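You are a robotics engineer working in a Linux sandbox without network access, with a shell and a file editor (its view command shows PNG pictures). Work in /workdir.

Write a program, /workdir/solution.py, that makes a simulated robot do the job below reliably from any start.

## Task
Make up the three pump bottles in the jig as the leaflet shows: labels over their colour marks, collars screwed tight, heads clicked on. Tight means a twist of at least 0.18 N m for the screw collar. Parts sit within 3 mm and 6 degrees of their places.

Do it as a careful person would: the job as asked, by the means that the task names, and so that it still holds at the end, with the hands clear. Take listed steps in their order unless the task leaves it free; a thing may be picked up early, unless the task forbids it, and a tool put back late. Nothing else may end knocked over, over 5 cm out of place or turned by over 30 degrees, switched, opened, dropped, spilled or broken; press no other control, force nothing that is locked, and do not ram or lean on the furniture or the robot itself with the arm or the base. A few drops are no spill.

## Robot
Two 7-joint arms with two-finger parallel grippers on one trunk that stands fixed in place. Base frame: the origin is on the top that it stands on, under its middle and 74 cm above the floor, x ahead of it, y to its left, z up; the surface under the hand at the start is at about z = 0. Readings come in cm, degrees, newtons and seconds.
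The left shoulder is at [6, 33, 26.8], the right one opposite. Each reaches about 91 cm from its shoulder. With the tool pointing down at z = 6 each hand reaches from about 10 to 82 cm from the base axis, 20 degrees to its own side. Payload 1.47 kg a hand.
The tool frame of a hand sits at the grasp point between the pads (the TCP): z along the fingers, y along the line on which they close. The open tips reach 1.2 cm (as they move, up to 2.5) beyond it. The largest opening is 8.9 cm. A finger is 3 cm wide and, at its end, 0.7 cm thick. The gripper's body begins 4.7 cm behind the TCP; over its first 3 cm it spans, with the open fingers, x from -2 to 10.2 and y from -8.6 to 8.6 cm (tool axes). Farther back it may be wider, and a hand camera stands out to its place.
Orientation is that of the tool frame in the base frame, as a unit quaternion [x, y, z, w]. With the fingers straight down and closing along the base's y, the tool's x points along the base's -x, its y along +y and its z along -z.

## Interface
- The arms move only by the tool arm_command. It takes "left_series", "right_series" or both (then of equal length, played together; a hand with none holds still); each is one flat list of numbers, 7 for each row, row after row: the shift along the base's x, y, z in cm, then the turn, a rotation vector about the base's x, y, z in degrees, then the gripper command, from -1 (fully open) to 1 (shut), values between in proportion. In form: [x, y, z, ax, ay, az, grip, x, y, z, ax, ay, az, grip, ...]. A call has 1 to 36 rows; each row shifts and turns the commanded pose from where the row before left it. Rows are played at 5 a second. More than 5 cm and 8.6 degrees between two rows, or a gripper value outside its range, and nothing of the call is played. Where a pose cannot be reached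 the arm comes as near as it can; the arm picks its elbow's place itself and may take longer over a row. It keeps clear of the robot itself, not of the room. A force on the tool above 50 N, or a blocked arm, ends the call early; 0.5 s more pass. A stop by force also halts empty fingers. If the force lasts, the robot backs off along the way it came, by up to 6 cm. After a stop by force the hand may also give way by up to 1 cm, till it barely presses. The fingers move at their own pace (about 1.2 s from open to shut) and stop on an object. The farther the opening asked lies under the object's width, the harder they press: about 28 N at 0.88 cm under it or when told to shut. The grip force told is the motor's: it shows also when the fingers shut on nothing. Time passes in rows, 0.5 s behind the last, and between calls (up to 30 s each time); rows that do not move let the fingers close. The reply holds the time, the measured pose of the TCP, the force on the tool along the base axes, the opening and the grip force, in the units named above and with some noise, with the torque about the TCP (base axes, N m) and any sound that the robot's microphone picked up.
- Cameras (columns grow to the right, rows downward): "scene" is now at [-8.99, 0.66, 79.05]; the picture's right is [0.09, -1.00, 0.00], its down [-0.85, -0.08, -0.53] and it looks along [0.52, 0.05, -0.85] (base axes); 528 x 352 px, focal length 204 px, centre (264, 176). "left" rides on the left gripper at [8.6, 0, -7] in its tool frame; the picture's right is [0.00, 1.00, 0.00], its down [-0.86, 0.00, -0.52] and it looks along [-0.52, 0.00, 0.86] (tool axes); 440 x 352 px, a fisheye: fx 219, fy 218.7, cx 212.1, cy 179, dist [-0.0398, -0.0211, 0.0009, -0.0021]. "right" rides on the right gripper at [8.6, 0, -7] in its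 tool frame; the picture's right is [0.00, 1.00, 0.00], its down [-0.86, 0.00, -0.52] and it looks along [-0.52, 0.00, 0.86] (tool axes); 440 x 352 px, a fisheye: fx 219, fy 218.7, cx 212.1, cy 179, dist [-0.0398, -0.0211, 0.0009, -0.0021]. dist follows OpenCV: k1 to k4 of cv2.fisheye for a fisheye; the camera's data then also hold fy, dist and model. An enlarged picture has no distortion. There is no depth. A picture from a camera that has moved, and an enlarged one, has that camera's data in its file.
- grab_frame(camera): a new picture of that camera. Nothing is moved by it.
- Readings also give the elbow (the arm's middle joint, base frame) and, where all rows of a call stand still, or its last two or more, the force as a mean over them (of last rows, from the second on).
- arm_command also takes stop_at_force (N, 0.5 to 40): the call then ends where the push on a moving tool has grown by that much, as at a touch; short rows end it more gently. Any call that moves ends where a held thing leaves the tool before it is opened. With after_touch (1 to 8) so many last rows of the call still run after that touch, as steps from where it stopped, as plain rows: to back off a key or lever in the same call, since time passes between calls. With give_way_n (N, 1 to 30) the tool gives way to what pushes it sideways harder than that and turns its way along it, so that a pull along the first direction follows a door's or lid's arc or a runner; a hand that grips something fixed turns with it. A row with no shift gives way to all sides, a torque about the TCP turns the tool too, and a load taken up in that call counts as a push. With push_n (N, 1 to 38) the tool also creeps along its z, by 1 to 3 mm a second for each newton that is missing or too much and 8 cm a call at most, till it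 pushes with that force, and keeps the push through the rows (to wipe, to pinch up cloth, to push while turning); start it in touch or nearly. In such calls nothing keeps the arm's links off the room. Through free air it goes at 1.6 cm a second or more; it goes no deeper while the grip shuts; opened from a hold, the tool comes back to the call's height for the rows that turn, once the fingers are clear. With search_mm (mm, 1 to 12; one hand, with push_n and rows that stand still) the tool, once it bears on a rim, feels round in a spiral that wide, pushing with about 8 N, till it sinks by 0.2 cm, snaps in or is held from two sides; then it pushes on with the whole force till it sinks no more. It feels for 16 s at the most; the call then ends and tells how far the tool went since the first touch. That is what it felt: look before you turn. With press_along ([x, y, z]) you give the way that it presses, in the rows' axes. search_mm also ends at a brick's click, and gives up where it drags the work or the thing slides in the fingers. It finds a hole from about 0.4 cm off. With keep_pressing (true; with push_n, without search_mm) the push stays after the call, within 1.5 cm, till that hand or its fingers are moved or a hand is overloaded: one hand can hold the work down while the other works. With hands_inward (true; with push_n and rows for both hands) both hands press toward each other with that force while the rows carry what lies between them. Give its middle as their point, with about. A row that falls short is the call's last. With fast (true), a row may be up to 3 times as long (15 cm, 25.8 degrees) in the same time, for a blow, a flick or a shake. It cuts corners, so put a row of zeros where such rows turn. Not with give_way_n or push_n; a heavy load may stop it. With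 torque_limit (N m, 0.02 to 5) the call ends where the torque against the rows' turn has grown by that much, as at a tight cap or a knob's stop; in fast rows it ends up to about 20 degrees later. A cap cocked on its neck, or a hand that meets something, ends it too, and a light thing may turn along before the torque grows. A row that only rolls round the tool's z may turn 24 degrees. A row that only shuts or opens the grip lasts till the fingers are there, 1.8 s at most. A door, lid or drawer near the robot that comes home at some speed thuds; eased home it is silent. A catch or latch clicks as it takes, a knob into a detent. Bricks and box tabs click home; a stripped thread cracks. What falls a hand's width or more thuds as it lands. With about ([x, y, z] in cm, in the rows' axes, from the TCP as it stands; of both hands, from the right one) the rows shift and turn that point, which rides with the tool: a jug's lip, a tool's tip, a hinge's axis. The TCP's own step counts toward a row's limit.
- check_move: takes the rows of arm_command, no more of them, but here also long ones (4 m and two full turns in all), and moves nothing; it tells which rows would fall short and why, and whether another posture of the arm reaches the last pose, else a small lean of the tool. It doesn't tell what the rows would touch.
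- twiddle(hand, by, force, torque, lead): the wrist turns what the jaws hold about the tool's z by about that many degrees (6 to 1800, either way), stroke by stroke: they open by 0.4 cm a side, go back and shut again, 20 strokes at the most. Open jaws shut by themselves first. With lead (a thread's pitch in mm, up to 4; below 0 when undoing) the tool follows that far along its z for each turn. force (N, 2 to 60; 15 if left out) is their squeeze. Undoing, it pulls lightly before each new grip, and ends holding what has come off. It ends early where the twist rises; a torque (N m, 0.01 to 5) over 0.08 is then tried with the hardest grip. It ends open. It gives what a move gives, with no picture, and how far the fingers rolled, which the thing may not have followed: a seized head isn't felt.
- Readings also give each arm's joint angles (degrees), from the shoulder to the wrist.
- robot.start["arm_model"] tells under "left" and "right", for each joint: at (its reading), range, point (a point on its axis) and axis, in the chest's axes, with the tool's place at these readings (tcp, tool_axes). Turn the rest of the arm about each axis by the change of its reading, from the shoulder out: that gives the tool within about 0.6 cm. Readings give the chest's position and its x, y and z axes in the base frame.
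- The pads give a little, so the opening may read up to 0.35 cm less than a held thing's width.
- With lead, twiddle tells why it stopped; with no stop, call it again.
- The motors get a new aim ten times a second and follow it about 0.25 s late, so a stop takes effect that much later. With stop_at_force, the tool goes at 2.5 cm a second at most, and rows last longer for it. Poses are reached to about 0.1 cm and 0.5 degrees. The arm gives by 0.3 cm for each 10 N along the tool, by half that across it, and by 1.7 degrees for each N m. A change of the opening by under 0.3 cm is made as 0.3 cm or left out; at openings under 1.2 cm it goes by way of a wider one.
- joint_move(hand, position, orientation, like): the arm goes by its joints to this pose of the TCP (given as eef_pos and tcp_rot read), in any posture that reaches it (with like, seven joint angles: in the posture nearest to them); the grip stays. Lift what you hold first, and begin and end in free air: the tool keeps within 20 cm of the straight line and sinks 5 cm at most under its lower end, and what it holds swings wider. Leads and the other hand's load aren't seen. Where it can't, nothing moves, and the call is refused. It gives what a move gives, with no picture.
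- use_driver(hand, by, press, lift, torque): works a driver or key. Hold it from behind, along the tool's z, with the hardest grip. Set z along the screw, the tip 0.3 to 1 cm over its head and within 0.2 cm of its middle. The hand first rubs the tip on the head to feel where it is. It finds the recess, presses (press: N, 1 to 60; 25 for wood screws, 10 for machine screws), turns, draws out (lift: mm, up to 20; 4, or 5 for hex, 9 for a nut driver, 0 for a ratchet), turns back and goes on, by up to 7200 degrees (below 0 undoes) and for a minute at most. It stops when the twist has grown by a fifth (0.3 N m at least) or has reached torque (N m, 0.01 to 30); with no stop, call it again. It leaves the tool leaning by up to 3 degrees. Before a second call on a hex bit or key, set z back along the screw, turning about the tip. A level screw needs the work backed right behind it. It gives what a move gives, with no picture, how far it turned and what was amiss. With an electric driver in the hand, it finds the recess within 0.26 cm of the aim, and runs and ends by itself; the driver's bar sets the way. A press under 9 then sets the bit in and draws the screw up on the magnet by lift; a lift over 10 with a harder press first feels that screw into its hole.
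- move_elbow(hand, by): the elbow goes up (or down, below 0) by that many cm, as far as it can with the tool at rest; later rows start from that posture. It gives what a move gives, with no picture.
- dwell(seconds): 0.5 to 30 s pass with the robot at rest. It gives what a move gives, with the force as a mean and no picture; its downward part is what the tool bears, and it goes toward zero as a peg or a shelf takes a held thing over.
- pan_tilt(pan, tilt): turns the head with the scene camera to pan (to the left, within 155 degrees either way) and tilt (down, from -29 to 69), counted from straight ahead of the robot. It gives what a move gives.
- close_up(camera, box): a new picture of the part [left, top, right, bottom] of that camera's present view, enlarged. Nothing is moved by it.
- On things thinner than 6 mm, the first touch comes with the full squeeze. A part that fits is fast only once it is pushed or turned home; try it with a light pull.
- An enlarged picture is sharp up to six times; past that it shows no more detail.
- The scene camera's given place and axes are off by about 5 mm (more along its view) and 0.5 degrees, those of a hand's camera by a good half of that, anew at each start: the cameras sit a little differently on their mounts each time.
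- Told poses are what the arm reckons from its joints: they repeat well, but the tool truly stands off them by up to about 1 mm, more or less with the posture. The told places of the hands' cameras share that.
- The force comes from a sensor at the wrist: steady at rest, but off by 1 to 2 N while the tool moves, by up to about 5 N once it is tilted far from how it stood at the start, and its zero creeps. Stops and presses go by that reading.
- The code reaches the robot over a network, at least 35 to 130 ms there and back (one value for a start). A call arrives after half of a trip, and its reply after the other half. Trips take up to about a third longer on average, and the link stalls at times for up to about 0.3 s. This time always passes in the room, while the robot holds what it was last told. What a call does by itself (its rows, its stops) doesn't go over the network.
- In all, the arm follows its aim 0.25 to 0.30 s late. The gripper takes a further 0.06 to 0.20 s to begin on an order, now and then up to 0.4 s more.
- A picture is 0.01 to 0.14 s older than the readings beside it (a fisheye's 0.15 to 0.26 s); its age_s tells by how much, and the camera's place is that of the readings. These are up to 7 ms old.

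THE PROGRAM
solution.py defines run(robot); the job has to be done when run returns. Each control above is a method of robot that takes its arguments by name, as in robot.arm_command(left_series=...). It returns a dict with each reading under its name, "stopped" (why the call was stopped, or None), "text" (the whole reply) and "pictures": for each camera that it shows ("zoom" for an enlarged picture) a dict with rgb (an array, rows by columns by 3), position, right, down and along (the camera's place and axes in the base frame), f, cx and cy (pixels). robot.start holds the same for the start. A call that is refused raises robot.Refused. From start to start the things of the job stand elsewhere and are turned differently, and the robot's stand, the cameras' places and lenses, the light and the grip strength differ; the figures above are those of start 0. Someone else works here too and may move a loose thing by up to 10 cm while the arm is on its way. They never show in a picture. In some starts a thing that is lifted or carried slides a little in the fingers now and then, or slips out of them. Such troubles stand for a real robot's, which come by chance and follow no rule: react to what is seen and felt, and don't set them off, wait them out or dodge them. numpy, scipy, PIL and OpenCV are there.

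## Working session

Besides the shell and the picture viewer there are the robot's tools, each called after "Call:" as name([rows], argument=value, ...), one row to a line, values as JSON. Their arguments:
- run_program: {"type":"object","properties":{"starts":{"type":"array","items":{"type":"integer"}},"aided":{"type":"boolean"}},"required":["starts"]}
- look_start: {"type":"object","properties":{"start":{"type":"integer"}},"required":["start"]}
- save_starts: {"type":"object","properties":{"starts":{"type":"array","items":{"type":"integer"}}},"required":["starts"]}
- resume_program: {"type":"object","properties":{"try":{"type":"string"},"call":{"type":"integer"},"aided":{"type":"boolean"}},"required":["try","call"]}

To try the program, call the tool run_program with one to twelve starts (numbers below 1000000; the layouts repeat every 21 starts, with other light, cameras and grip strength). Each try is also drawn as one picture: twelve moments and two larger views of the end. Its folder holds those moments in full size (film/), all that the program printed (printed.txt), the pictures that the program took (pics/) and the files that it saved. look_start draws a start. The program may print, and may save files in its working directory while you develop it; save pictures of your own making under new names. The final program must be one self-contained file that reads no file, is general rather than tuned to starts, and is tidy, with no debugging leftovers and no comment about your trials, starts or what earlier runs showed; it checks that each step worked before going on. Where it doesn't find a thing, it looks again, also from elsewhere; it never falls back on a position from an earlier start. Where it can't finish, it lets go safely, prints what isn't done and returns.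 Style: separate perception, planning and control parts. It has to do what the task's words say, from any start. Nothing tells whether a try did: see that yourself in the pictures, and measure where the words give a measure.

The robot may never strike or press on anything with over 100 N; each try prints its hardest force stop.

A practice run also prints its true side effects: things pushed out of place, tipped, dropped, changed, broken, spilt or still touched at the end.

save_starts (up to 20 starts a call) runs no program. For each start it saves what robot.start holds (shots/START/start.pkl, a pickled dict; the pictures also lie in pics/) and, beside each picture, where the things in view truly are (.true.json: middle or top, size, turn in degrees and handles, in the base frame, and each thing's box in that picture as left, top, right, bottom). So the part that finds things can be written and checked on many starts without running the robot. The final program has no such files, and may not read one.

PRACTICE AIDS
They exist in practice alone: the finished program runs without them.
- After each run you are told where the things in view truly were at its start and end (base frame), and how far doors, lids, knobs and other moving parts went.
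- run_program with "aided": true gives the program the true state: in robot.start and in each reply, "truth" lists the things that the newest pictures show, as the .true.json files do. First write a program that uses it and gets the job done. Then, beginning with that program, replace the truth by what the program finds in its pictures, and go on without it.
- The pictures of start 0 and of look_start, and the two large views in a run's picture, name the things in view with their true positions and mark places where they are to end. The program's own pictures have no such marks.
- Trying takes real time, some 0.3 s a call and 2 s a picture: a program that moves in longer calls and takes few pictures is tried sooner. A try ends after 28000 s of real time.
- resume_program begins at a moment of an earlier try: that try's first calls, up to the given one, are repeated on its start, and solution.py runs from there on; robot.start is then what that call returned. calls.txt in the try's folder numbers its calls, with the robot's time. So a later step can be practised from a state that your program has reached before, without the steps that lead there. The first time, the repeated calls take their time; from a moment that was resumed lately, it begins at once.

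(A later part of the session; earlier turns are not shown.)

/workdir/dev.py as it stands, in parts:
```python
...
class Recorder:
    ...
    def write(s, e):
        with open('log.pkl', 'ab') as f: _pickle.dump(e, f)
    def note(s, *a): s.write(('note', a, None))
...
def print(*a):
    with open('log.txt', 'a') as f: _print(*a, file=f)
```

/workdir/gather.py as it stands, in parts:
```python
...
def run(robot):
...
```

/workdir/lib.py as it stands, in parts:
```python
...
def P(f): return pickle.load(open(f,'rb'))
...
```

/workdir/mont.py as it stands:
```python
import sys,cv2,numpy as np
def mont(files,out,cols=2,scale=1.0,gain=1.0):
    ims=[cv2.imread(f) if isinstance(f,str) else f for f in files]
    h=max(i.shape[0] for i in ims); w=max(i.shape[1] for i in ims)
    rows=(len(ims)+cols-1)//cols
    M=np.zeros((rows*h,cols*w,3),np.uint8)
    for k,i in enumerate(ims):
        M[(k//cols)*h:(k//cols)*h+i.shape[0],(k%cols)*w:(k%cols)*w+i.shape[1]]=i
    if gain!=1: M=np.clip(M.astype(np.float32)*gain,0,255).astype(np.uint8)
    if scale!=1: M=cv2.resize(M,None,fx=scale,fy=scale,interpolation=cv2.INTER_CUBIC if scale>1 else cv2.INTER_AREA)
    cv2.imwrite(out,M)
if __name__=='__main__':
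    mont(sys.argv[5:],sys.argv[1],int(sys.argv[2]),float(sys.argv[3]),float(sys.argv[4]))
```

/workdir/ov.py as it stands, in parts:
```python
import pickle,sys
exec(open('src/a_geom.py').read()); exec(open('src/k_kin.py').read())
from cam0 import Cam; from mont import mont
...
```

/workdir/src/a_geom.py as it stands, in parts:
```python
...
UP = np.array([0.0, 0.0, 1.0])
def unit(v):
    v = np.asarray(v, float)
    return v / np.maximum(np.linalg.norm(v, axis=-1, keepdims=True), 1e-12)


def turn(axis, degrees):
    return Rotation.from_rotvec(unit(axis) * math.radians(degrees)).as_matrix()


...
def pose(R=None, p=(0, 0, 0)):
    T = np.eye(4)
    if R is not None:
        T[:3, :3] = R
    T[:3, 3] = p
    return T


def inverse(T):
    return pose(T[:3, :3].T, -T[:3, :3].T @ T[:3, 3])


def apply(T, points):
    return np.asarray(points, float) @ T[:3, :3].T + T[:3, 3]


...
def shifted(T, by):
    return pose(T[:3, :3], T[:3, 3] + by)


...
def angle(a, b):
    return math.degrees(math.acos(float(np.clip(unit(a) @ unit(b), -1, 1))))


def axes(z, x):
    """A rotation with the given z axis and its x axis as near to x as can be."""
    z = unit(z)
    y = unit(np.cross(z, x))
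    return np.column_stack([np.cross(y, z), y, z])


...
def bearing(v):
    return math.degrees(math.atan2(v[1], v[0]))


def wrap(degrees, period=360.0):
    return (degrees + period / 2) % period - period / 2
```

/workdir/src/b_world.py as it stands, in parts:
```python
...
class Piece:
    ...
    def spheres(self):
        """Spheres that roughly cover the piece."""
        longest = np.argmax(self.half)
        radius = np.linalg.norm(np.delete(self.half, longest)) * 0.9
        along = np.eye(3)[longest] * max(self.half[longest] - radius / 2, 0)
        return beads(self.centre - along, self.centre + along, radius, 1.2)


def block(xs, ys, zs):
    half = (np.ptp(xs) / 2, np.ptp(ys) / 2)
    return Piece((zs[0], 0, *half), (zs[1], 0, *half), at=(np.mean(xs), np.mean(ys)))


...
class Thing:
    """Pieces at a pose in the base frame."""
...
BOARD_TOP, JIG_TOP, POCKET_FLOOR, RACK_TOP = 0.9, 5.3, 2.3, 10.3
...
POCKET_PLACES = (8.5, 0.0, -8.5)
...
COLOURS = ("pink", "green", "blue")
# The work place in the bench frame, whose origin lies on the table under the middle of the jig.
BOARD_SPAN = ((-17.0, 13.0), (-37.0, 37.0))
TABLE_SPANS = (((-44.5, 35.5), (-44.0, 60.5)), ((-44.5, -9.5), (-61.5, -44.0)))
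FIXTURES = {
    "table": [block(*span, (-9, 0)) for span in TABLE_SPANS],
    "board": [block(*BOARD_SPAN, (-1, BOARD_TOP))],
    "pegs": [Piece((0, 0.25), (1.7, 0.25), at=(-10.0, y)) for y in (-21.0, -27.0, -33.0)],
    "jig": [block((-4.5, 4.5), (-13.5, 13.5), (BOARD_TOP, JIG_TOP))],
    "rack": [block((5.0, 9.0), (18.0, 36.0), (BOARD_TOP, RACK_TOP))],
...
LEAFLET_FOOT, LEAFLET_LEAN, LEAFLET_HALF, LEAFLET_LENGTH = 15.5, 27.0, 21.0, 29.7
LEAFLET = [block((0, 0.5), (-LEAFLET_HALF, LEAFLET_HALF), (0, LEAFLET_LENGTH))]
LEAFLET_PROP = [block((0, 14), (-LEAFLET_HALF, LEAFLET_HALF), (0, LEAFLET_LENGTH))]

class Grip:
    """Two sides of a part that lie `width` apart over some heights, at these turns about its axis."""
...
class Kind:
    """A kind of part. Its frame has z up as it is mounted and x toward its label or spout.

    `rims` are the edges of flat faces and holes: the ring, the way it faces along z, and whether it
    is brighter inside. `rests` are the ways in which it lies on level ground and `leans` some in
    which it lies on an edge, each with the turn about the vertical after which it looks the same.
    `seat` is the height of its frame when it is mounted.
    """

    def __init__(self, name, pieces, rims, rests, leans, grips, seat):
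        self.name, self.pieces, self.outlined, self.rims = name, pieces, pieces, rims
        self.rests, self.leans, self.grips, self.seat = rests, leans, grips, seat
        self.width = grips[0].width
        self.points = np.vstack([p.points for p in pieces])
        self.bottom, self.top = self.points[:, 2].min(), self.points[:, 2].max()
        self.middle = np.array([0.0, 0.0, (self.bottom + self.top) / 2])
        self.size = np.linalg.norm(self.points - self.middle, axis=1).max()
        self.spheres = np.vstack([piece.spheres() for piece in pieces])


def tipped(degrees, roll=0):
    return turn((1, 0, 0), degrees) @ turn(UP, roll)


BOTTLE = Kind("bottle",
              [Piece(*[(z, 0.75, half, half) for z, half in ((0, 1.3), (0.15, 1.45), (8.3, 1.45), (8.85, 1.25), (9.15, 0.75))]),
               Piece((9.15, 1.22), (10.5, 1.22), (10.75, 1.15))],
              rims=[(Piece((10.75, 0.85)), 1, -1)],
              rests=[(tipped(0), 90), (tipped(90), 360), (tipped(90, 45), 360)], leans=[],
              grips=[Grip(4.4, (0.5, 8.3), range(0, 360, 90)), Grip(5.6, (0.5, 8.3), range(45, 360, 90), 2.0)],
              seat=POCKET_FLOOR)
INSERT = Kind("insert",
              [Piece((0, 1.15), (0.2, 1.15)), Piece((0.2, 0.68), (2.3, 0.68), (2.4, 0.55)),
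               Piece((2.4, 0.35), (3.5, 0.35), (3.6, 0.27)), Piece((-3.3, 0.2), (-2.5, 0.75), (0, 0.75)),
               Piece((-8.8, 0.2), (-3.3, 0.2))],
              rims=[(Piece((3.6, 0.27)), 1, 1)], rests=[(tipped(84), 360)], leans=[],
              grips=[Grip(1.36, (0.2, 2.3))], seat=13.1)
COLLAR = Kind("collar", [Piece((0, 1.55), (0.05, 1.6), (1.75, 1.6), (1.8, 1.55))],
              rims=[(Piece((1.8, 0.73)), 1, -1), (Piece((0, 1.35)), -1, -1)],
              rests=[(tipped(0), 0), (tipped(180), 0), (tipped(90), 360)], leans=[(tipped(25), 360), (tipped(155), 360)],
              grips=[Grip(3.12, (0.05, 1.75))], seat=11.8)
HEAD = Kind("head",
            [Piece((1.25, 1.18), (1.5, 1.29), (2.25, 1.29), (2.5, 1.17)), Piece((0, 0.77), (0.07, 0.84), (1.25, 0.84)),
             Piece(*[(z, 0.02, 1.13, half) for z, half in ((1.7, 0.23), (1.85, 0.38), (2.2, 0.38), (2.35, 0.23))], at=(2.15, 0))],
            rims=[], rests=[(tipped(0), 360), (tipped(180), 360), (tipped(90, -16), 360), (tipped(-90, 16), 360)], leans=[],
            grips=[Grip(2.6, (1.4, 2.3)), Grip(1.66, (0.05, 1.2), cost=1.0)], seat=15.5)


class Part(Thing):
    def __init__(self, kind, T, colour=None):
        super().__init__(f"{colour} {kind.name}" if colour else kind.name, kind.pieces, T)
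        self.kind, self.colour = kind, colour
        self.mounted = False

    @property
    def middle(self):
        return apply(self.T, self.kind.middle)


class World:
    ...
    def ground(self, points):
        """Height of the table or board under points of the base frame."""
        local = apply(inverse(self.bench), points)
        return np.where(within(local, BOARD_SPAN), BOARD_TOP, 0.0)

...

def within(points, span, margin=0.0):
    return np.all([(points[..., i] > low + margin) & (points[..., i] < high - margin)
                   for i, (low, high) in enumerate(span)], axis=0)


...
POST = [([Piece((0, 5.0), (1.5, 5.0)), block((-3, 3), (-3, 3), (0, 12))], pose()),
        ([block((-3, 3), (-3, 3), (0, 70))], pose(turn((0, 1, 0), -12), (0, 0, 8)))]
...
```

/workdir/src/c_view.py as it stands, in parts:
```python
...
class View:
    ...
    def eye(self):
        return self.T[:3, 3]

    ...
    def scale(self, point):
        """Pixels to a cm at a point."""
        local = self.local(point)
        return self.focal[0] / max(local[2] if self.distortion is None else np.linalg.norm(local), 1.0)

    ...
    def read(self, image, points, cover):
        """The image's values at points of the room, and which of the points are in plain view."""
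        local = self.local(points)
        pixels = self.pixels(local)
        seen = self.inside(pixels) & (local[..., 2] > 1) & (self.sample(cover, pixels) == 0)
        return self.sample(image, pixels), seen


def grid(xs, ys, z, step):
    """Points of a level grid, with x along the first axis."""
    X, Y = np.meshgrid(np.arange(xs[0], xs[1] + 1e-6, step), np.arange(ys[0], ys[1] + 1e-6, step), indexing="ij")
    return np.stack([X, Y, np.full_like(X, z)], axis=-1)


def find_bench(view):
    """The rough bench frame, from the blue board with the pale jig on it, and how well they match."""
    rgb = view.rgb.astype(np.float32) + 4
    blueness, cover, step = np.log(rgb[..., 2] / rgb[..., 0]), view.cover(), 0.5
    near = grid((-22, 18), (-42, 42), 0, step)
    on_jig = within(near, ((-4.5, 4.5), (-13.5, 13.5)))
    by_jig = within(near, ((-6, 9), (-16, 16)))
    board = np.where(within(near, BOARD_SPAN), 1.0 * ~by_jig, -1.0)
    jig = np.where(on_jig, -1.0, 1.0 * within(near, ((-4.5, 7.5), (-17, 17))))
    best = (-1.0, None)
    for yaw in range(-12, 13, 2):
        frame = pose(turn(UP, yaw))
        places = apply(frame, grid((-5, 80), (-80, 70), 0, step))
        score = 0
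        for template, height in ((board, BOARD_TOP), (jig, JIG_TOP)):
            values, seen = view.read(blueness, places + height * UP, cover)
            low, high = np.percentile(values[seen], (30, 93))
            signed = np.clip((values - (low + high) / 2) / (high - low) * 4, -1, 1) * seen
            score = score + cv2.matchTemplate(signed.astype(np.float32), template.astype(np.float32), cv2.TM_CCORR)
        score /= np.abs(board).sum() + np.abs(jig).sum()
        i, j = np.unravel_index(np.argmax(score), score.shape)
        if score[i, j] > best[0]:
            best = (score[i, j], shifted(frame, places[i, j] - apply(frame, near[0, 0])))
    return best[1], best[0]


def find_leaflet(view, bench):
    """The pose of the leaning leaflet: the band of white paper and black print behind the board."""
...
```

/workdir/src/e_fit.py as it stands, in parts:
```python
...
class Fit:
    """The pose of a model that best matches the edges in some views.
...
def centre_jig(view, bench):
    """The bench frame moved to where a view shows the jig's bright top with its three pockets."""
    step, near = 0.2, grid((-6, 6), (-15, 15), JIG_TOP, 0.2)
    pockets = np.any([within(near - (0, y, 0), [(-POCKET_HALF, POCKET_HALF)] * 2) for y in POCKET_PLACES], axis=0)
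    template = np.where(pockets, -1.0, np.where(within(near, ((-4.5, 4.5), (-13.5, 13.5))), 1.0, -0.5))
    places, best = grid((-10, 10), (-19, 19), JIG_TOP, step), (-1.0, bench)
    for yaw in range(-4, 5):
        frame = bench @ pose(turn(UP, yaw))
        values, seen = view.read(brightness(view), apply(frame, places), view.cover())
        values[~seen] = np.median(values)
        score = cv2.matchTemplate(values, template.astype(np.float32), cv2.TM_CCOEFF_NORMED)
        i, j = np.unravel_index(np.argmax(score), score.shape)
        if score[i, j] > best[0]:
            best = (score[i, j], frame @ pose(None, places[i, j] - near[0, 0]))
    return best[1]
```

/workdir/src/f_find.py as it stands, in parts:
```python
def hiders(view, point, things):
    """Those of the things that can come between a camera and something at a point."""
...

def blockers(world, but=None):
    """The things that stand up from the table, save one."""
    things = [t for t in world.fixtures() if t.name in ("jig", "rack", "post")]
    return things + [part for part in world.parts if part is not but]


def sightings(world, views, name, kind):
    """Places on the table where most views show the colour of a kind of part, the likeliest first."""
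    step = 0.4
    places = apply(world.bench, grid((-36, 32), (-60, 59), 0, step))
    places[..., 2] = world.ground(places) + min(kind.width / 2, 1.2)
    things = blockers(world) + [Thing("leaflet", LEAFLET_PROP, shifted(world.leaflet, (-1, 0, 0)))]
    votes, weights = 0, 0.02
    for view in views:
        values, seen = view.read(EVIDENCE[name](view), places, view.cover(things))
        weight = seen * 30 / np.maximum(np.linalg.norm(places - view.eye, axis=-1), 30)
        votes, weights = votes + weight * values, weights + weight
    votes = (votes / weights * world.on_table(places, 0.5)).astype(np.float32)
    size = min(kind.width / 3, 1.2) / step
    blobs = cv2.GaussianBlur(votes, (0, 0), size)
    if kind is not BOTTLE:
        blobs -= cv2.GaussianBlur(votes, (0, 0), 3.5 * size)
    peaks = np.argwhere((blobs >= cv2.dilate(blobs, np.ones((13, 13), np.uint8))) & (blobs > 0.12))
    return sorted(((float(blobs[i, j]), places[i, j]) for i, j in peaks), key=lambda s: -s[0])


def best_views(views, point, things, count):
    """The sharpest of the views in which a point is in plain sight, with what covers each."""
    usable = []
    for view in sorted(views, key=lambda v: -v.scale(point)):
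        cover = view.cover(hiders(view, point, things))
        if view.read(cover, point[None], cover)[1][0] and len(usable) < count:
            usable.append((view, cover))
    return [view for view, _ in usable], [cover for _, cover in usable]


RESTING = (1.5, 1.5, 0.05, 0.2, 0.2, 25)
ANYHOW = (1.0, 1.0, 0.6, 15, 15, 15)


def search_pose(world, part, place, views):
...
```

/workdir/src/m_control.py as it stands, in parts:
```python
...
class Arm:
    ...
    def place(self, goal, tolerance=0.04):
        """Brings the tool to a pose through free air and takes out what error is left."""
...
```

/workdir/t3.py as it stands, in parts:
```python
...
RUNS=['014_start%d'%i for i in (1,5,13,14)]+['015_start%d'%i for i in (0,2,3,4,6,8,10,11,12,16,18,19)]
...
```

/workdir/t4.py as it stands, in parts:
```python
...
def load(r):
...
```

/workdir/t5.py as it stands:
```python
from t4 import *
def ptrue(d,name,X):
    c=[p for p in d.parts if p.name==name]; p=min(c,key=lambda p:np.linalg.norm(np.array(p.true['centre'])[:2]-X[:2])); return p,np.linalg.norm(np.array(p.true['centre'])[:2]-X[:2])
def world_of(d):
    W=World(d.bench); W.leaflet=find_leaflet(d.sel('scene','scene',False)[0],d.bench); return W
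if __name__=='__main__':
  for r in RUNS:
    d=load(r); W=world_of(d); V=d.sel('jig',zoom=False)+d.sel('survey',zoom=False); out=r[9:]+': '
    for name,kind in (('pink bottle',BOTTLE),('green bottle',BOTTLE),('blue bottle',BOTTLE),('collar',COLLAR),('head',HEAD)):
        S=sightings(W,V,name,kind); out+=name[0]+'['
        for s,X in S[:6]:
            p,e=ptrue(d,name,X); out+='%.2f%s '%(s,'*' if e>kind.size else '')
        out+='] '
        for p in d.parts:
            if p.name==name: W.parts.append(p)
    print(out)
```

View /workdir/v/c.png

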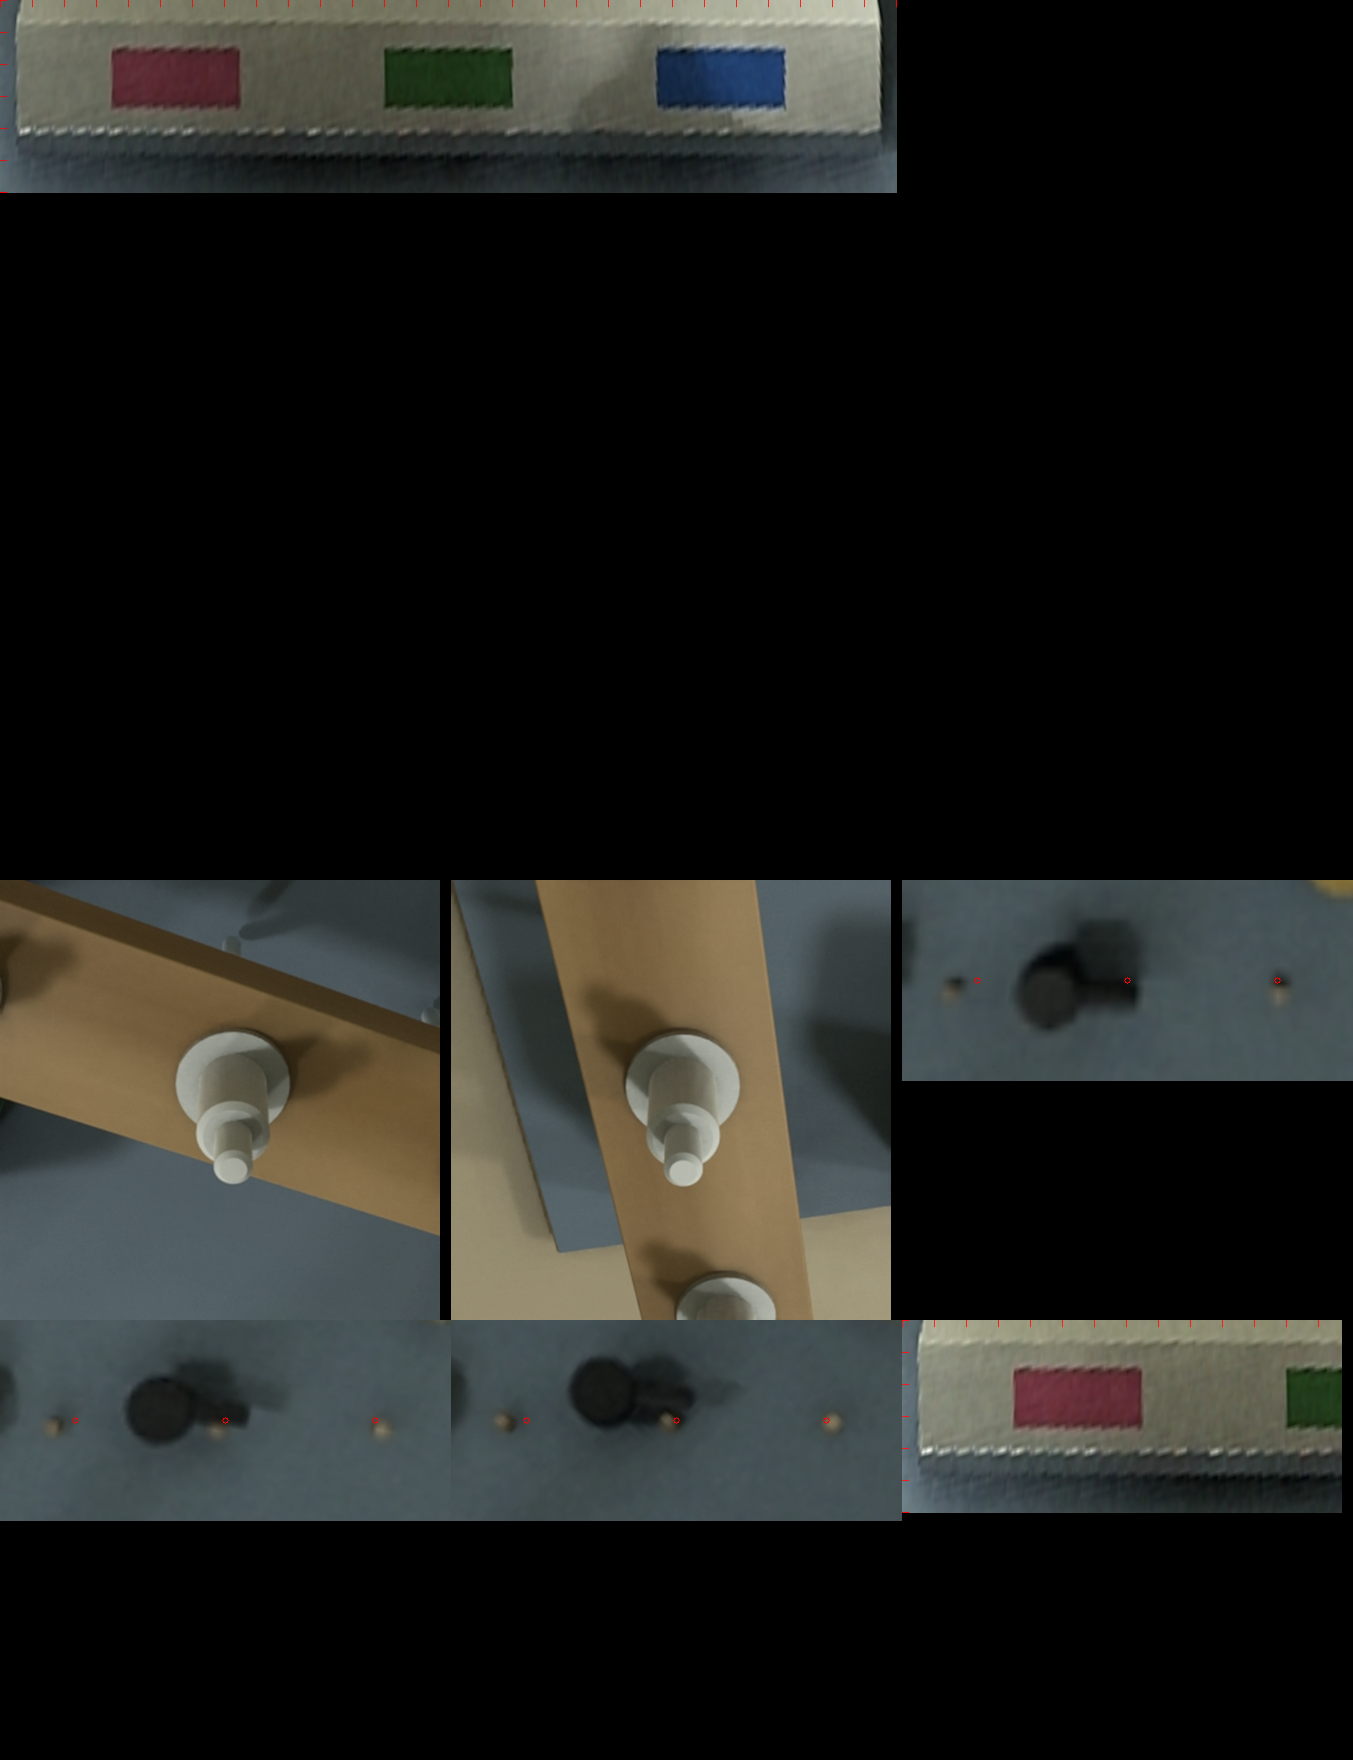

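```bash
cd /workdir; cut -c1-260 runs/009_start17/printed.txt | tail -22; echo; cut -c1-200 runs/012_start17/printed.txt | tail -14; cat exp7.py | cut -c1-250; python3 -c "
from lib import *
s=P('shots/0/start.pkl'); print(s['arm_model']['left']['range'])"
```

```text
['arm_model']
move right 91.0 err [1.39 0.16] q [  6.1 -12.1  23.3 141.8   6.3  49.4  24.9] dq [ 0.24 -1.62 -0.5  -1.14  0.52  2.59 -0.44] F [-0.1, -0.2, 0.3] stopped in row 18 (right hand): the force on the tool changed by as much as was asked; the commanded pose now lies 
    [39.09, -14.0, 15.39] F [-0.1, -0.2, 0.3] M [0.03, -0.02, 0.0] w 3.04 27.9 ["stopped in row 18 (right hand): the force on the tool changed by as much as was asked; the commanded pose now lies on the row's line, as far along as the tool got"]
    [39.04, -13.78, 15.39] F [-1.4, -4.0, 11.3] M [-0.13, -0.03, -0.04] w 3.04 28.1 ['the right tool went since the first touch: [-0.12, 0.14, -0.01]']
    [39.06, -13.84, 15.17] F [0.2, -0.1, -0.5] M [0.01, 0.04, -0.01] w 4.6 0.0 ['fingers rolled: 720.0', 'strokes: 6']
161.4 [ -7.3 -12.7  36.5 141.1  10.3  50.3  21. ]
    [39.13, -14.03, 15.0] F [-0.2, -0.2, -0.5] M [0.04, -0.01, -0.01] w 4.6 0.0 ['fingers rolled: 178.0', 'strokes: 4', 'stopped: the twist at the wrist rose to the torque asked for']
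188.2 [ -9.4 -12.7  38.4 141.1  10.7  50.3  39.8]
    [39.12, -14.0, 14.98] F [0.4, 0.1, -0.1] M [-0.02, 0.07, -0.01] w 4.69 0.1 ['fingers rolled: 2.0', 'strokes: 2', 'stopped: the twist at the wrist rose to the torque asked for']
201.6 [-10.  -12.8  39.  141.1  11.1  50.2  49. ]

[('blue refill bottle', [39.0, -13.9, 7.7], -90.0, 0, [2.3, 13.1]), ('pump insert', [39.1, -13.9, 10.5], -90.0, 0, [4.3, 16.7]), ('screw collar', [39.0, -13.9, 12.7], -52.0, 0, [11.8, 13.6]), ('pump h
grip right 4 4.0 0.0 313.1
grip right 0 2.6 27.5 316.6
   [39.08, -14.1, 19.24] [-0.1, -0.1, -0.1] [0.04, 0.0, 0.0] 2.6 []
   [39.08, -14.11, 19.24] [0.1, -0.4, -1.0] [0.04, 0.0, 0.0] 2.6 []
   [39.08, -14.1, 19.24] [-0.1, 0.1, -0.6] [0.04, 0.01, -0.05] 2.6 []
   [39.08, -14.1, 19.24] [-0.5, -0.2, -0.5] [0.05, -0.07, -0.05] 2.6 []
   [39.07, -14.09, 19.24] [-0.1, -0.1, -0.3] [0.04, 0.0, -0.04] 2.6 []
[('blue refill bottle', [39.0, -14.0, 7.7], -88.0, 0, [2.3, 13.1]), ('pump insert', [39.1, -14.0, 10.5], -87.0, 0, [4.3, 16.7]), ('screw collar', [39.0, -14.0, 12.7], -49.0, 0, [11.8, 13.6]), ('pump h
   [39.06, -14.09, 19.3] [-0.3, -0.3, -0.9] [0.03, -0.02, -0.01] 2.6 []
   [39.06, -14.09, 19.4] [-0.3, 0.2, -0.8] [-0.05, -0.03, -0.01] 2.6 []
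   [39.08, -14.06, 19.49] [0.0, 0.1, -1.4] [-0.04, 0.01, 0.0] 2.6 []
   [39.08, -14.1, 19.63] [0.0, 0.1, -1.2] [-0.03, 0.0, 0.0] 2.6 []
grip right 4 3.96 0.1 327.7
def run(robot):
    x=X(robot); R='right'; L='left'
    def side(name,pt,size): zoom(x,L,name,pt,size)
    x.grip(R,0.0); T=pose(DOWN(-150),[39.07,-14.03,22.5]); x.move(R,T); x.move(R,shifted(T,[0,0,-3]),step=.2,stop_at_force=2); info(x,R); side('h7',[39,-14,17],7)
    for i in range(22):
        x.rec(robot.arm_command(right_series=[0,0,-.15,0,0,0,1]+[0,0,0,0,0,0,1]*2)); info(x,R)
        if x.r[R+'_force'][2]>37: break
    side('h8',[39,-14,17],7)
    x.move(R,shifted(T,[0,0,4])); side('h9',[39,-14,17],7); tr(x,lambda t:t['centre'][2]>7 and t['centre'][1]<-10)
    x.grip(R,4); T=pose(DOWN(-143),[39.07,-14.03,19.2]); x.move(R,shifted(T,[0,0,3])); x.move(R,T,step=1); x.grip(R,0); info(x,R)
    for i in range(4):
        x.rec(robot.arm_command(right_series=[0,0,0,0,0,2,1]+[0,0,0,0,0,0,1]*2)); info(x,R)
    tr(x,lambda t:t['centre'][2]>7 and t['centre'][1]<-10)
    for i in range(4):
        x.rec(robot.arm_command(right_series=[0,0,.1,0,0,0,1]+[0,0,0,0,0,0,1]*2)); info(x,R)
    x.grip(R,4);x.move(R,shifted(T,[0,0,5]));side('h6',[39,-14,17],7)
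[[-175.0, 175.0], [-116.0, 118.0], [-175.0, 175.0], [-3.0, 181.0], [-175.0, 175.0], [-95.0, 178.0], [-175.0, 175.0]]
```

```bash
cd /workdir
python3 - <<'EOF'
s=open('src/a_geom.py').read()
s=s.replace('''def axes(z, x):''','''def align(a, b):
    """The least rotation that takes the direction a to b."""
    return turn(np.cross(a, b), angle(a, b))


def axes(z, x):''')
open('src/a_geom.py','w').write(s)

s=open('src/b_world.py').read()
s=s.replace("(-21.0, -27.0, -33.0)]","(-20.2, -26.7, -33.2)]")
s=s.replace('''BOARD_SPAN = ((-17.0, 13.0), (-37.0, 37.0))
''','''BOARD_SPAN = ((-17.0, 13.0), (-37.0, 37.0))
JIG_SPAN = ((-4.5, 4.5), (-13.5, 13.5))
''')
s=s.replace('''"jig": [block((-4.5, 4.5), (-13.5, 13.5), (BOARD_TOP, JIG_TOP))],''','''"jig": [block(*JIG_SPAN, (BOARD_TOP, JIG_TOP))],''')
s=s.replace("LEAFLET = [block((0, 0.5), (-LEAFLET_HALF, LEAFLET_HALF), (0, LEAFLET_LENGTH))]\nLEAFLET_PROP = [block((0, 14), (-LEAFLET_HALF, LEAFLET_HALF), (0, LEAFLET_LENGTH))]",
"LEAFLET = [block((0, 14), (-LEAFLET_HALF - 1, LEAFLET_HALF + 1), (0, LEAFLET_LENGTH))]\nPART_CEILING = 12.0")
s=s.replace('''    `seat` is the height of its frame when it is mounted.
    """

    def __init__(self, name, pieces, rims, rests, leans, grips, seat):
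        self.name, self.pieces, self.outlined, self.rims = name, pieces, pieces, rims
        self.rests, self.leans, self.grips, self.seat = rests, leans, grips, seat''','''    Its shape repeats after a turn by `symmetry` about its axis (0 for a round part). `seat` is the
    height of its frame when it is mounted.
    """

    def __init__(self, name, pieces, rims, rests, leans, symmetry, grips, seat):
        self.name, self.pieces, self.outlined, self.rims = name, pieces, pieces, rims
        self.rests, self.leans, self.symmetry, self.grips, self.seat = rests, leans, symmetry, grips, seat''')
s=s.replace('''        self.spheres = np.vstack([piece.spheres() for piece in pieces])

''','''        self.spheres = np.vstack([piece.spheres() for piece in pieces])

    def levelled(self, R):
        """The resting orientation nearest to R."""
        ups = []
        for rest, _ in self.rests:
            spin = bearing(R[2]) - bearing(rest[2])
            ups.append(turn(UP, round(spin / self.symmetry) * self.symmetry if self.symmetry else spin) @ rest[2])
        return align(R @ max(ups, key=lambda up: up @ R[2]), UP) @ R

    def laid(self, R, place):
        """The pose in which it is turned by R and has its middle over a place on the ground."""
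        T = pose(R, place - R @ self.middle)
        return shifted(T, (place[2] - apply(T, self.points)[:, 2].min()) * UP)

''',1)
s=s.replace("(tipped(90, 45), 360)], leans=[],","(tipped(90, 45), 360)], leans=[], symmetry=90,")
s=s.replace("rests=[(tipped(84), 360)], leans=[],","rests=[(tipped(84), 360)], leans=[], symmetry=0,")
s=s.replace("grips=[Grip(3.12,","symmetry=0, grips=[Grip(3.12,")
s=s.replace("grips=[Grip(2.6,","symmetry=360, grips=[Grip(2.6,")
a=s.index('class Part(Thing):'); b=s.index('def within(')
s=s[:a]+'''STACK = (BOTTLE, INSERT, COLLAR, HEAD)


class Part(Thing):
    """A part of the kit; `pocket` is where it has been mounted, and `fast` whether it is done there."""

    def __init__(self, kind, T, colour=None):
        super().__init__(f"{colour} {kind.name}" if colour else kind.name, kind.pieces, T)
        self.kind, self.colour = kind, colour
        self.pocket, self.fast = None, False

    @property
    def middle(self):
        return apply(self.T, self.kind.middle)

    @property
    def tilt(self):
        return angle(self.T[:3, 2], UP)


class World:
    """What is known of the bench and the parts on it. `doubt` is how far off the bench may be."""

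    UNSEEN = [block((-22, 35), (-60, 60), (0, PART_CEILING))]

    def __init__(self, bench, leaflet):
        self.bench, self.leaflet, self.doubt = bench, leaflet, 2.0
        self.parts, self.marks = [], None
        self.surveyed = False

    def fixtures(self):
        things = [Thing(name, pieces, self.bench) for name, pieces in FIXTURES.items()]
        return things + [Thing("post", pieces, T) for pieces, T in POST] + [Thing("leaflet", LEAFLET, self.leaflet)]

    def unseen(self):
        """The room in which a loose part may stand unnoticed."""
        return Thing("unseen", self.UNSEEN, self.bench)

    def obstacles(self):
        return self.fixtures() + self.parts + ([] if self.surveyed else [self.unseen()])

    def loose(self, kind):
        return [part for part in self.parts if part.kind is kind and part.pocket is None]

    def mounted(self, kind, pocket):
        return next((part for part in self.parts if part.kind is kind and part.pocket == pocket), None)

    def seat(self, kind, pocket):
        """The pose of a mounted part, with its label or spout to the front."""
        T = self.bench @ pose(turn(UP, 180), (0, POCKET_PLACES[pocket], kind.seat))
        for below in STACK[:STACK.index(kind)]:
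            if self.mounted(below, pocket):
                T[:2, 3] = self.mounted(below, pocket).T[:2, 3]
        return T

    def grounded(self, points):
        """The points of the table, board or jig that lie under points of the base frame."""
        local = apply(inverse(self.bench), points)
        local[..., 2] = np.select([within(local, JIG_SPAN), within(local, BOARD_SPAN)], [JIG_TOP, BOARD_TOP], 0.0)
        return apply(self.bench, local)

    def on_table(self, points, margin=0.0):
        local = apply(inverse(self.bench), points)
        return np.any([within(local, span, margin) for span in TABLE_SPANS], axis=0)


'''+s[b:]
open('src/b_world.py','w').write(s)

s=open('src/c_view.py').read()
s=s.replace("blueness, cover, step = np.log","blue, cover, step = np.log").replace("view.read(blueness, places","view.read(blue, places")
s=s.replace("within(near, ((-4.5, 4.5), (-13.5, 13.5)))","within(near, JIG_SPAN)")
open('src/c_view.py','w').write(s)
s=open('src/e_fit.py').read()
s=s.replace("within(near, ((-4.5, 4.5), (-13.5, 13.5)))","within(near, JIG_SPAN)")
open('src/e_fit.py','w').write(s)

s=open('src/f_find.py').read()
a=s.index('def blockers(')
s=s[:a]+'''def blockers(world, but=None):
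    """The things that stand up from the table, save one."""
    things = [t for t in world.fixtures() if t.name in ("jig", "rack", "post")]
    return things + [part for part in world.parts if part is not but]


def sightings(world, views, part):
    """Places on the ground over which most views show the colour of a part, the likeliest first."""
    step, kind = 0.4, part.kind
    places = world.grounded(apply(world.bench, grid((-36, 32), (-60, 59), 0, step)))
    points = places + min(kind.width / 2, 1.2) * UP
    things = blockers(world) + [Thing("leaflet", LEAFLET, shifted(world.leaflet, (-1, 0, 0)))]
    on_jig = places[..., 2] > JIG_TOP - 1
    votes, weights = 0, 0.02
    for view in views:
        values, seen = view.read(EVIDENCE[part.name](view), points, view.cover(things))
        seen[on_jig] = view.read(values, points[on_jig], view.cover([t for t in things if t.name != "jig"]))[1]
        weight = seen * 30 / np.maximum(np.linalg.norm(points - view.eye, axis=-1), 30)
        votes, weights = votes + weight * values, weights + weight
    votes = (votes / weights * world.on_table(places, 0.5)).astype(np.float32)
    size = min(kind.width / 3, 1.2) / step
    blobs = cv2.GaussianBlur(votes, (0, 0), size)
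    if kind is not BOTTLE:
        blobs -= cv2.GaussianBlur(votes, (0, 0), 3.5 * size)
    peaks = np.argwhere((blobs >= cv2.dilate(blobs, np.ones((13, 13), np.uint8))) & (blobs > 0.12))
    return [places[i, j] for i, j in sorted(peaks, key=lambda peak: -blobs[tuple(peak)])]


def best_views(views, point, things, count):
    """The sharpest of the views in which a point is in plain sight, with what covers each."""
    usable = []
    for view in sorted(views, key=lambda v: -v.scale(point)):
        cover = view.cover(hiders(view, point, things))
        if view.read(cover, point[None], cover)[1][0]:
            usable.append((view, cover))
        if len(usable) == count:
            break
    return [view for view, _ in usable], [cover for _, cover in usable]


RESTING = (1.5, 1.5, 0.05, 0.2, 0.2, 25)
ANYHOW = (1.0, 1.0, 0.6, 15, 15, 15)
FINE = (0.3, 0.2, 0.12)


def search_pose(world, part, place, views):
    """The best fit of a part that lies anyhow near a place on the ground, or None if no view shows it."""
    kind, evidence = part.kind, EVIDENCE[part.name]
    views, covers = best_views(views, place + UP, blockers(world, part), 4)
    if not views:
        return None
    long = kind.size > 4
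    guesses = [kind.laid(turn(UP, yaw) @ R, place) for R, period in kind.rests + kind.leans
               for yaw in range(0, period or 1, 15 if long else 30)]
    if long:
        guesses += [shifted(T, slide * T[:3, 2]) for T in guesses[::2] if T[2, 2] < 0.5 for slide in (-2.5, 2.5)]
    reach = 0.5 + kind.size / 5
    fits = [Fit(kind, T, views[:3], evidence, RESTING, (reach, reach / 2), covers[:3]) for T in guesses]
    fits = [Fit(kind, fit.T, views, evidence, ANYHOW, (0.6, *FINE), covers)
            for fit in sorted(fits, key=lambda f: -f.score)[:6]]
    return prefer_resting(part, sorted(fits, key=lambda f: -f.score)[:3], views, covers)


def prefer_resting(part, fits, views, covers):
    """The best fit that lies flat on the ground near one of some free fits, unless the first is clearly better."""
    kind, flats = part.kind, []
    for fit in fits:
        R, middle = kind.levelled(fit.T[:3, :3]), apply(fit.T, kind.middle)
        T = min((kind.laid(R, np.append(middle[:2], z)) for z in (0.0, BOARD_TOP, JIG_TOP)),
                key=lambda T: abs(apply(T, kind.middle)[2] - middle[2]))
        flats.append(Fit(kind, T, views, EVIDENCE[part.name], RESTING, FINE, covers))
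    flat = max(flats, key=lambda f: f.score)
    return fits[0] if fits[0].score > flat.score + 0.1 else flat


def refit(world, part, views, spread, reaches=(0.6, *FINE), frame=np.eye(3)):
    """The fit of a part near where it is thought to be."""
    covers = [view.cover(hiders(view, part.middle, blockers(world, part))) for view in views]
    return Fit(part.kind, part.T, views, EVIDENCE[part.name], spread, reaches, covers, frame)


def face_colour(world, views, image, T, centre, half, but=None):
    """The mean of an image over a patch that faces along the x axis of T, and how well it was seen."""
    patch = apply(T, centre + grid((-half[1], half[1]), (-half[0], half[0]), 0, 0.3)[..., ::-1])
    middle, total, weight = apply(T, centre), 0.0, 0.0
    for view in views:
        facing = T[:3, 0] @ unit(view.eye - middle)
        if facing > 0.2:
            cover = view.cover(hiders(view, middle + 0.3 * T[:3, 0], blockers(world, but)))
            values, seen = view.read(image(view), patch, cover)
            share = min(facing * view.scale(middle) / 5, 1) / seen.size
            total, weight = total + share * values[seen].sum(), weight + share * seen.sum()
    return total / max(weight, 1e-6), weight


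def label_chances(world, bottle, views):
    """For each side of a bottle, how much it looks like the labelled one: 0.5 where it was not seen."""
    chances = []
    for side in range(4):
        colour, weight = face_colour(world, views, EVIDENCE[bottle.name], bottle.T @ pose(turn(UP, 90 * side)),
                                     np.array([2.2, 0, 5.5]), (1.0, 1.8), bottle)
        chances.append(0.5 + (0.5 - colour) * min(weight / 0.5, 1))
    return np.array(chances)


def read_marks(world, views):
    """The colours of the marks in front of the pockets, or None if the views leave them in doubt."""
    front = world.bench @ pose(turn(UP, 180))
    found = {}
    for colour, (pocket, y) in itertools.product(COLOURS, enumerate(POCKET_PLACES)):
        value, weight = face_colour(world, views, EVIDENCE[f"{colour} bottle"], front, np.array([4.5, -y, 3.55]), (1.5, 0.45))
        found[colour, pocket] = value * min(weight / 0.5, 1)
    orders = sorted((sum(found[colour, pocket] for pocket, colour in enumerate(order)), order)
                    for order in itertools.permutations(COLOURS))
    return orders[-1][1] if orders[-1][0] - orders[-2][0] > 0.5 else None
'''
open('src/f_find.py','w').write(s)

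s=open('t5.py').read()
s=s.replace("W=World(d.bench); W.leaflet=find_leaflet(d.sel('scene','scene',False)[0],d.bench); return W","return World(d.bench,find_leaflet(d.sel('scene','scene',False)[0],d.bench))")
open('t5.py','w').write(s)
EOF
cat > t7.py <<'EOF'
from t5 import *
import sys
def errs(p,T):
    k=p.kind; c=apply(T,k.middle+((1.05,0,0) if k is HEAD else 0)); e=c-np.array(p.true['centre']); tilt=angle(T[:3,2],UP)
    if k is COLLAR and tilt>90: tilt=-(180-tilt)
    dy=wrap(bearing(T[:3,0])-(p.true['yaw']-90),90 if k is BOTTLE else 360) if k.symmetry and not p.true['tilt'] else 0
    return e,tilt,dy
if __name__=='__main__':
  for r in RUNS[int(sys.argv[1]):int(sys.argv[2])]:
    d=load(r); W=world_of(d); V=d.sel('jig',zoom=False)+d.sel('survey',zoom=False); print(r)
    for name,kind in (('pink bottle',BOTTLE),('green bottle',BOTTLE),('blue bottle',BOTTLE),('collar',COLLAR),('head',HEAD)):
        S=sightings(W,V,Part(kind,pose(),name.split()[0] if kind is BOTTLE else None))
        for s,X in enumerate(S[:1 if kind is BOTTLE else 5]):
            p,e0=ptrue(d,name,X); q=Part(kind,pose(),p.colour); t0=time.time()
            f=search_pose(W,q,X,V); t1=time.time()
            if not f: continue
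            e,tilt,dy=errs(p,f.T)
            out='  %-12s s%d fit %.2f n%d '%(name,s,f.score,len(f.edges))
            if e0>kind.size: print(out,'FALSE',X-d.bench[:3,3]); continue
            out+='e%s tilt %.0f/%.0f dy %.0f (%.1fs)'%(e,tilt,p.true['tilt'],dy,t1-t0)
            Z=[v for v in d.sel('part') if np.linalg.norm(v.note[2][:2]-p.middle[:2])<.1]
            if Z:
                g=search_pose(W,q,W.grounded(apply(f.T,kind.middle)),Z); e,tilt,dy=errs(p,g.T)
                out+=' | Z %.2f n%d e%s tilt %.0f dy %.1f'%(g.score,len(g.edges),e,tilt,dy)
            print(out); q.T=f.T; W.parts.append(q)
    for q in W.parts:
        if q.kind is BOTTLE and q.tilt<5:
            p,_=ptrue(d,q.name,q.middle); c=label_chances(W,q,V); k=round(wrap(p.true['yaw']-90-bearing(q.T[:3,0]))/90)%4
            print('LABEL',r,np.roll(c,-k))
    print('MARKS',read_marks(W,V+d.sel('jig',zoom=True)))
EOF
sed -i 's/p.tilt=t\[.tilt.\]; //' t4.py
cat > t7s.py <<'EOF'
import sys,re
import numpy as np
F={};T={};Z={};L=[];M={}
for l in sys.stdin:
    if l.startswith('LABEL'): c=np.array(l.split('[')[1].split(']')[0].split(),float); L.append((c[0],c[1:].max())); continue
    if l.startswith('MARKS'): M[l.strip()]=M.get(l.strip(),0)+1; continue
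    if not l.startswith('  '): run=l.strip(); continue
    k=l.split()[0]; sc=float(re.search(r'fit ([\d.]+)',l).group(1))
    if 'FALSE' in l:
        F.setdefault(k,[]).append(sc)
        if sc>.35: print(run,l.rstrip())
        continue
    T.setdefault(k,[]).append(sc); Z.setdefault(k,[]).extend(map(float,re.findall(r'Z ([\d.]+)',l)))
    es=[np.array(x.split(),float) for x in re.findall(r'e\[([^\]]*)\]',l)]
    ti=re.search(r'tilt (-?\d+)/(\d+)',l); t2=re.findall(r'tilt (-?\d+) dy (-?[\d.]+)',l)
    bad=np.abs(es[0]).max()>.3 or (len(es)>1 and np.abs(es[1]).max()>.15) or abs(int(ti.group(1))-int(ti.group(2)))>6 or sc<.42 or (t2 and (abs(int(t2[-1][0])-int(ti.group(2)))>3 or abs(float(t2[-1][1]))>3))
    if bad: print(run[9:],l.rstrip())
for k in T: print(k,'true',np.percentile(T[k],[0,10,50]),len(T[k]),'zoom',np.percentile(Z[k],[0,10,50]),'false',np.percentile(F.get(k,[0]),[50,90,100]))
L=np.array(L); print('label true',np.sort(L[:,0])[:5],'other',np.sort(L[:,1])[-5:],M)
EOF
(python3 t7.py 0 8 > v/t7a.txt &  python3 t7.py 8 16 > v/t7b.txt; wait); cat v/t7a.txt v/t7b.txt | python3 t7s.py
```

```text
5   green bottle s0 fit 0.39 n4 e[ 0.1   0.11 -0.  ] tilt 90/90 dy 0 (1.5s) | Z 0.47 n2 e[ 0.03 -0.01 -0.08] tilt 90 dy 0.0
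14   blue bottle  s0 fit 0.54 n4 e[-0.41 -0.38 -0.35] tilt 95/90 dy 0 (1.5s) | Z 0.45 n2 e[-0.14  0.04 -0.03] tilt 90 dy 0.0
3   green bottle s0 fit 0.54 n4 e[ 0.   -0.33 -0.02] tilt 90/90 dy 0 (1.3s) | Z 0.64 n2 e[ 0.05 -0.05 -0.08] tilt 90 dy 0.0
4   collar       s1 fit 0.60 n4 e[ 0.09 -0.15 -0.31] tilt 28/23 dy 0 (0.8s) | Z 0.77 n2 e[ 0.06 -0.04 -0.18] tilt 23 dy 0.0
4   head         s1 fit 0.64 n4 e[ 0.14 -0.1  -0.06] tilt 0/0 dy -0 (0.8s) | Z 0.78 n2 e[ 0.02 -0.04 -0.16] tilt 0 dy 0.2
6   collar       s0 fit 0.50 n4 e[ 0.08 -0.18 -0.5 ] tilt 0/20 dy 0 (0.7s) | Z 0.66 n2 e[-0.05 -0.05 -0.06] tilt 18 dy 0.0
6   head         s1 fit 0.40 n4 e[-0.17  0.07 -0.06] tilt 0/0 dy 1 (0.8s) | Z 0.68 n2 e[-0.03 -0.04 -0.07] tilt 0 dy 0.6
6   head         s2 fit 0.37 n4 e[-0.04 -0.14 -0.05] tilt 0/0 dy 2 (0.9s) | Z 0.53 n2 e[ 0.04 -0.   -0.08] tilt 0 dy -0.0
11   green bottle s0 fit 0.39 n4 e[ 0.01 -0.29 -0.01] tilt 90/90 dy 0 (1.5s) | Z 0.44 n2 e[ 0.09 -0.02 -0.02] tilt 90 dy 0.0
11   collar       s0 fit 0.51 n4 e[ 0.08 -0.22 -0.5 ] tilt 0/23 dy 0 (0.7s) | Z 0.75 n2 e[-0.04 -0.11 -0.09] tilt 23 dy 0.0
12   green bottle s0 fit 0.36 n4 e[ 0.22 -0.31 -0.01] tilt 90/90 dy 0 (1.5s) | Z 0.60 n2 e[ 0.22 -0.04  0.04] tilt 90 dy 0.0
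16   green bottle s0 fit 0.60 n4 e[-0.07  0.11 -0.47] tilt 93/90 dy 0 (1.5s) | Z 0.50 n2 e[-0.06 -0.06 -0.03] tilt 90 dy 0.0
18   head         s2 fit 0.44 n4 e[ 0.13 -0.31 -0.07] tilt 0/0 dy -1 (0.8s) | Z 0.62 n2 e[ 0.16 -0.15 -0.11] tilt 0 dy -0.5
19   green bottle s0 fit 0.53 n4 e[ 0.33 -0.06 -0.02] tilt 90/90 dy 0 (1.4s) | Z 0.40 n2 e[-0.03 -0.07 -0.03] tilt 90 dy 0.0
19   head         s0 fit 0.61 n4 e[-0.06 -0.21 -0.48] tilt 5/0 dy -2 (1.1s) | Z 0.70 n2 e[ 0.05 -0.01 -0.12] tilt 0 dy -0.3
19   head         s3 fit 0.38 n4 e[ 0.05 -0.16 -0.05] tilt 180/180 dy 0 (0.8s) | Z 0.62 n2 e[-0.03  0.02 -0.08] tilt 180 dy 0.0
pink true [0.48  0.59  0.715] 16 zoom [0.63  0.68  0.745] false [0. 0. 0.]
green true [0.36  0.39  0.535] 16 zoom [0.4   0.455 0.59 ] false [0. 0. 0.]
blue true [0.54 0.56 0.6 ] 16 zoom [0.45  0.515 0.62 ] false [0. 0. 0.]
collar true [0.5   0.6   0.675] 48 zoom [0.6   0.68  0.775] false [0.11 0.15 0.22]
head true [0.37  0.447 0.565] 48 zoom [0.46  0.574 0.69 ] false [0.2  0.25 0.29]
label true [0.5 0.5 0.5 0.5 0.5] other [0.5  0.5  0.5  0.5  0.56] {'MARKS None': 15, "MARKS ('pink', 'green', 'blue')": 1}
```

```bash
cd /workdir; grep -h LABEL v/t7a.txt v/t7b.txt | cut -c11- | paste - - - | head -14; cat > t10.py <<'EOF'
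from t5 import *
ims=[]
for r in RUNS[:6:2]:
    d=load(r); W=world_of(d); front=W.bench@pose(turn(UP,180))
    for v in d.sel('jig',zoom=True)+d.sel('survey',zoom=False):
        X=apply(front,(4.5,0,3.5)); fc=front[:3,0]@unit(v.eye-X)
        if fc>.1:
            print(r,v.camera.name,v.zoom,'%.2f'%fc,[np.round(face_colour(W,[v],EVIDENCE[c+' bottle'],front,np.array([4.5,-y,3.55]),(1.5,.45)),2).tolist() for c,y in zip(COLOURS,POCKET_PLACES)])
            if v.zoom: ims.append(bgr(v))
mont(ims[:4],'v/a.png',4,.7)
EOF
python3 t10.py
```

```text
start1 [0.98 0.   0.06 0.5 ]	start1 [1.   0.5  0.02 0.01]	start1 [1.   0.   0.12 0.14]
start5 [1.  0.  0.  0.5]	start5 [1.  0.5 0.2 0. ]	start13 [1.   0.   0.28 0.5 ]
start13 [1.   0.56 0.18 0.  ]	start0 [1.  0.  0.5 0. ]	start0 [1.  0.5 0.5 0. ]
start0 [0.81 0.   0.   0.21]	start2 [1.   0.5  0.2  0.02]	start2 [1.   0.01 0.5  0.5 ]
start3 [0.5  0.02 0.   0.03]	start3 [0.78 0.   0.06 0.01]	start4 [0.86 0.   0.   0.03]
start4 [0.5 0.  0.  0.5]	start6 [0.5  0.02 0.03 0.  ]	start6 [0.5  0.5  0.03 0.  ]
start6 [1.   0.01 0.2  0.  ]	start8 [1.   0.   0.14 0.34]	start8 [1.  0.  0.5 0. ]
start8 [1.   0.   0.25 0.2 ]	start10 [1.   0.5  0.5  0.02]	start10 [0.76 0.5  0.03 0.  ]
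start10 [1.   0.   0.22 0.5 ]	start11 [0.5  0.03 0.   0.  ]	start12 [0.5  0.   0.11 0.5 ]
start12 [1.   0.   0.14 0.21]	start16 [1.   0.11 0.11 0.01]	start16 [1.   0.   0.   0.13]
start18 [0.5 0.  0.  0.5]	start18 [0.98 0.5  0.5  0.  ]	start18 [0.88 0.   0.   0.5 ]
start19 [0.67 0.   0.   0.5 ]	start19 [0.97 0.5  0.5  0.  ]	
014_start1 left True 0.15 [[0.0, 0.0], [0.0, 0.0], [0.0, 0.0]]
014_start1 right True 0.15 [[0.0, 0.0], [0.0, 0.0], [0.0, 0.0]]
014_start1 left False 0.12 [[0.0, 0.0], [0.0, 0.0], [0.0, 0.0]]
014_start1 right False 0.13 [[0.0, 0.0], [0.0, 0.0], [0.0, 0.0]]
014_start13 left True 0.12 [[0.0, 0.0], [0.0, 0.0], [0.0, 0.0]]
014_start13 left True 0.12 [[0.0, 0.0], [0.0, 0.0], [0.0, 0.0]]
014_start13 right True 0.12 [[0.0, 0.0], [0.0, 0.0], [0.0, 0.0]]
014_start13 left False 0.11 [[0.0, 0.0], [0.0, 0.0], [0.0, 0.0]]
014_start13 right False 0.11 [[0.0, 0.0], [0.0, 0.0], [0.0, 0.0]]
015_start0 left True 0.14 [[0.0, 0.0], [0.0, 0.0], [0.0, 0.0]]
015_start0 left True 0.14 [[0.0, 0.0], [0.0, 0.0], [0.0, 0.0]]
015_start0 right True 0.15 [[0.0, 0.0], [0.0, 0.0], [0.0, 0.0]]
015_start0 left False 0.12 [[0.0, 0.0], [0.0, 0.0], [0.0, 0.0]]
015_start0 right False 0.29 [[0.0, 0.0], [0.0, 0.26], [0.81, 0.33]]
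```

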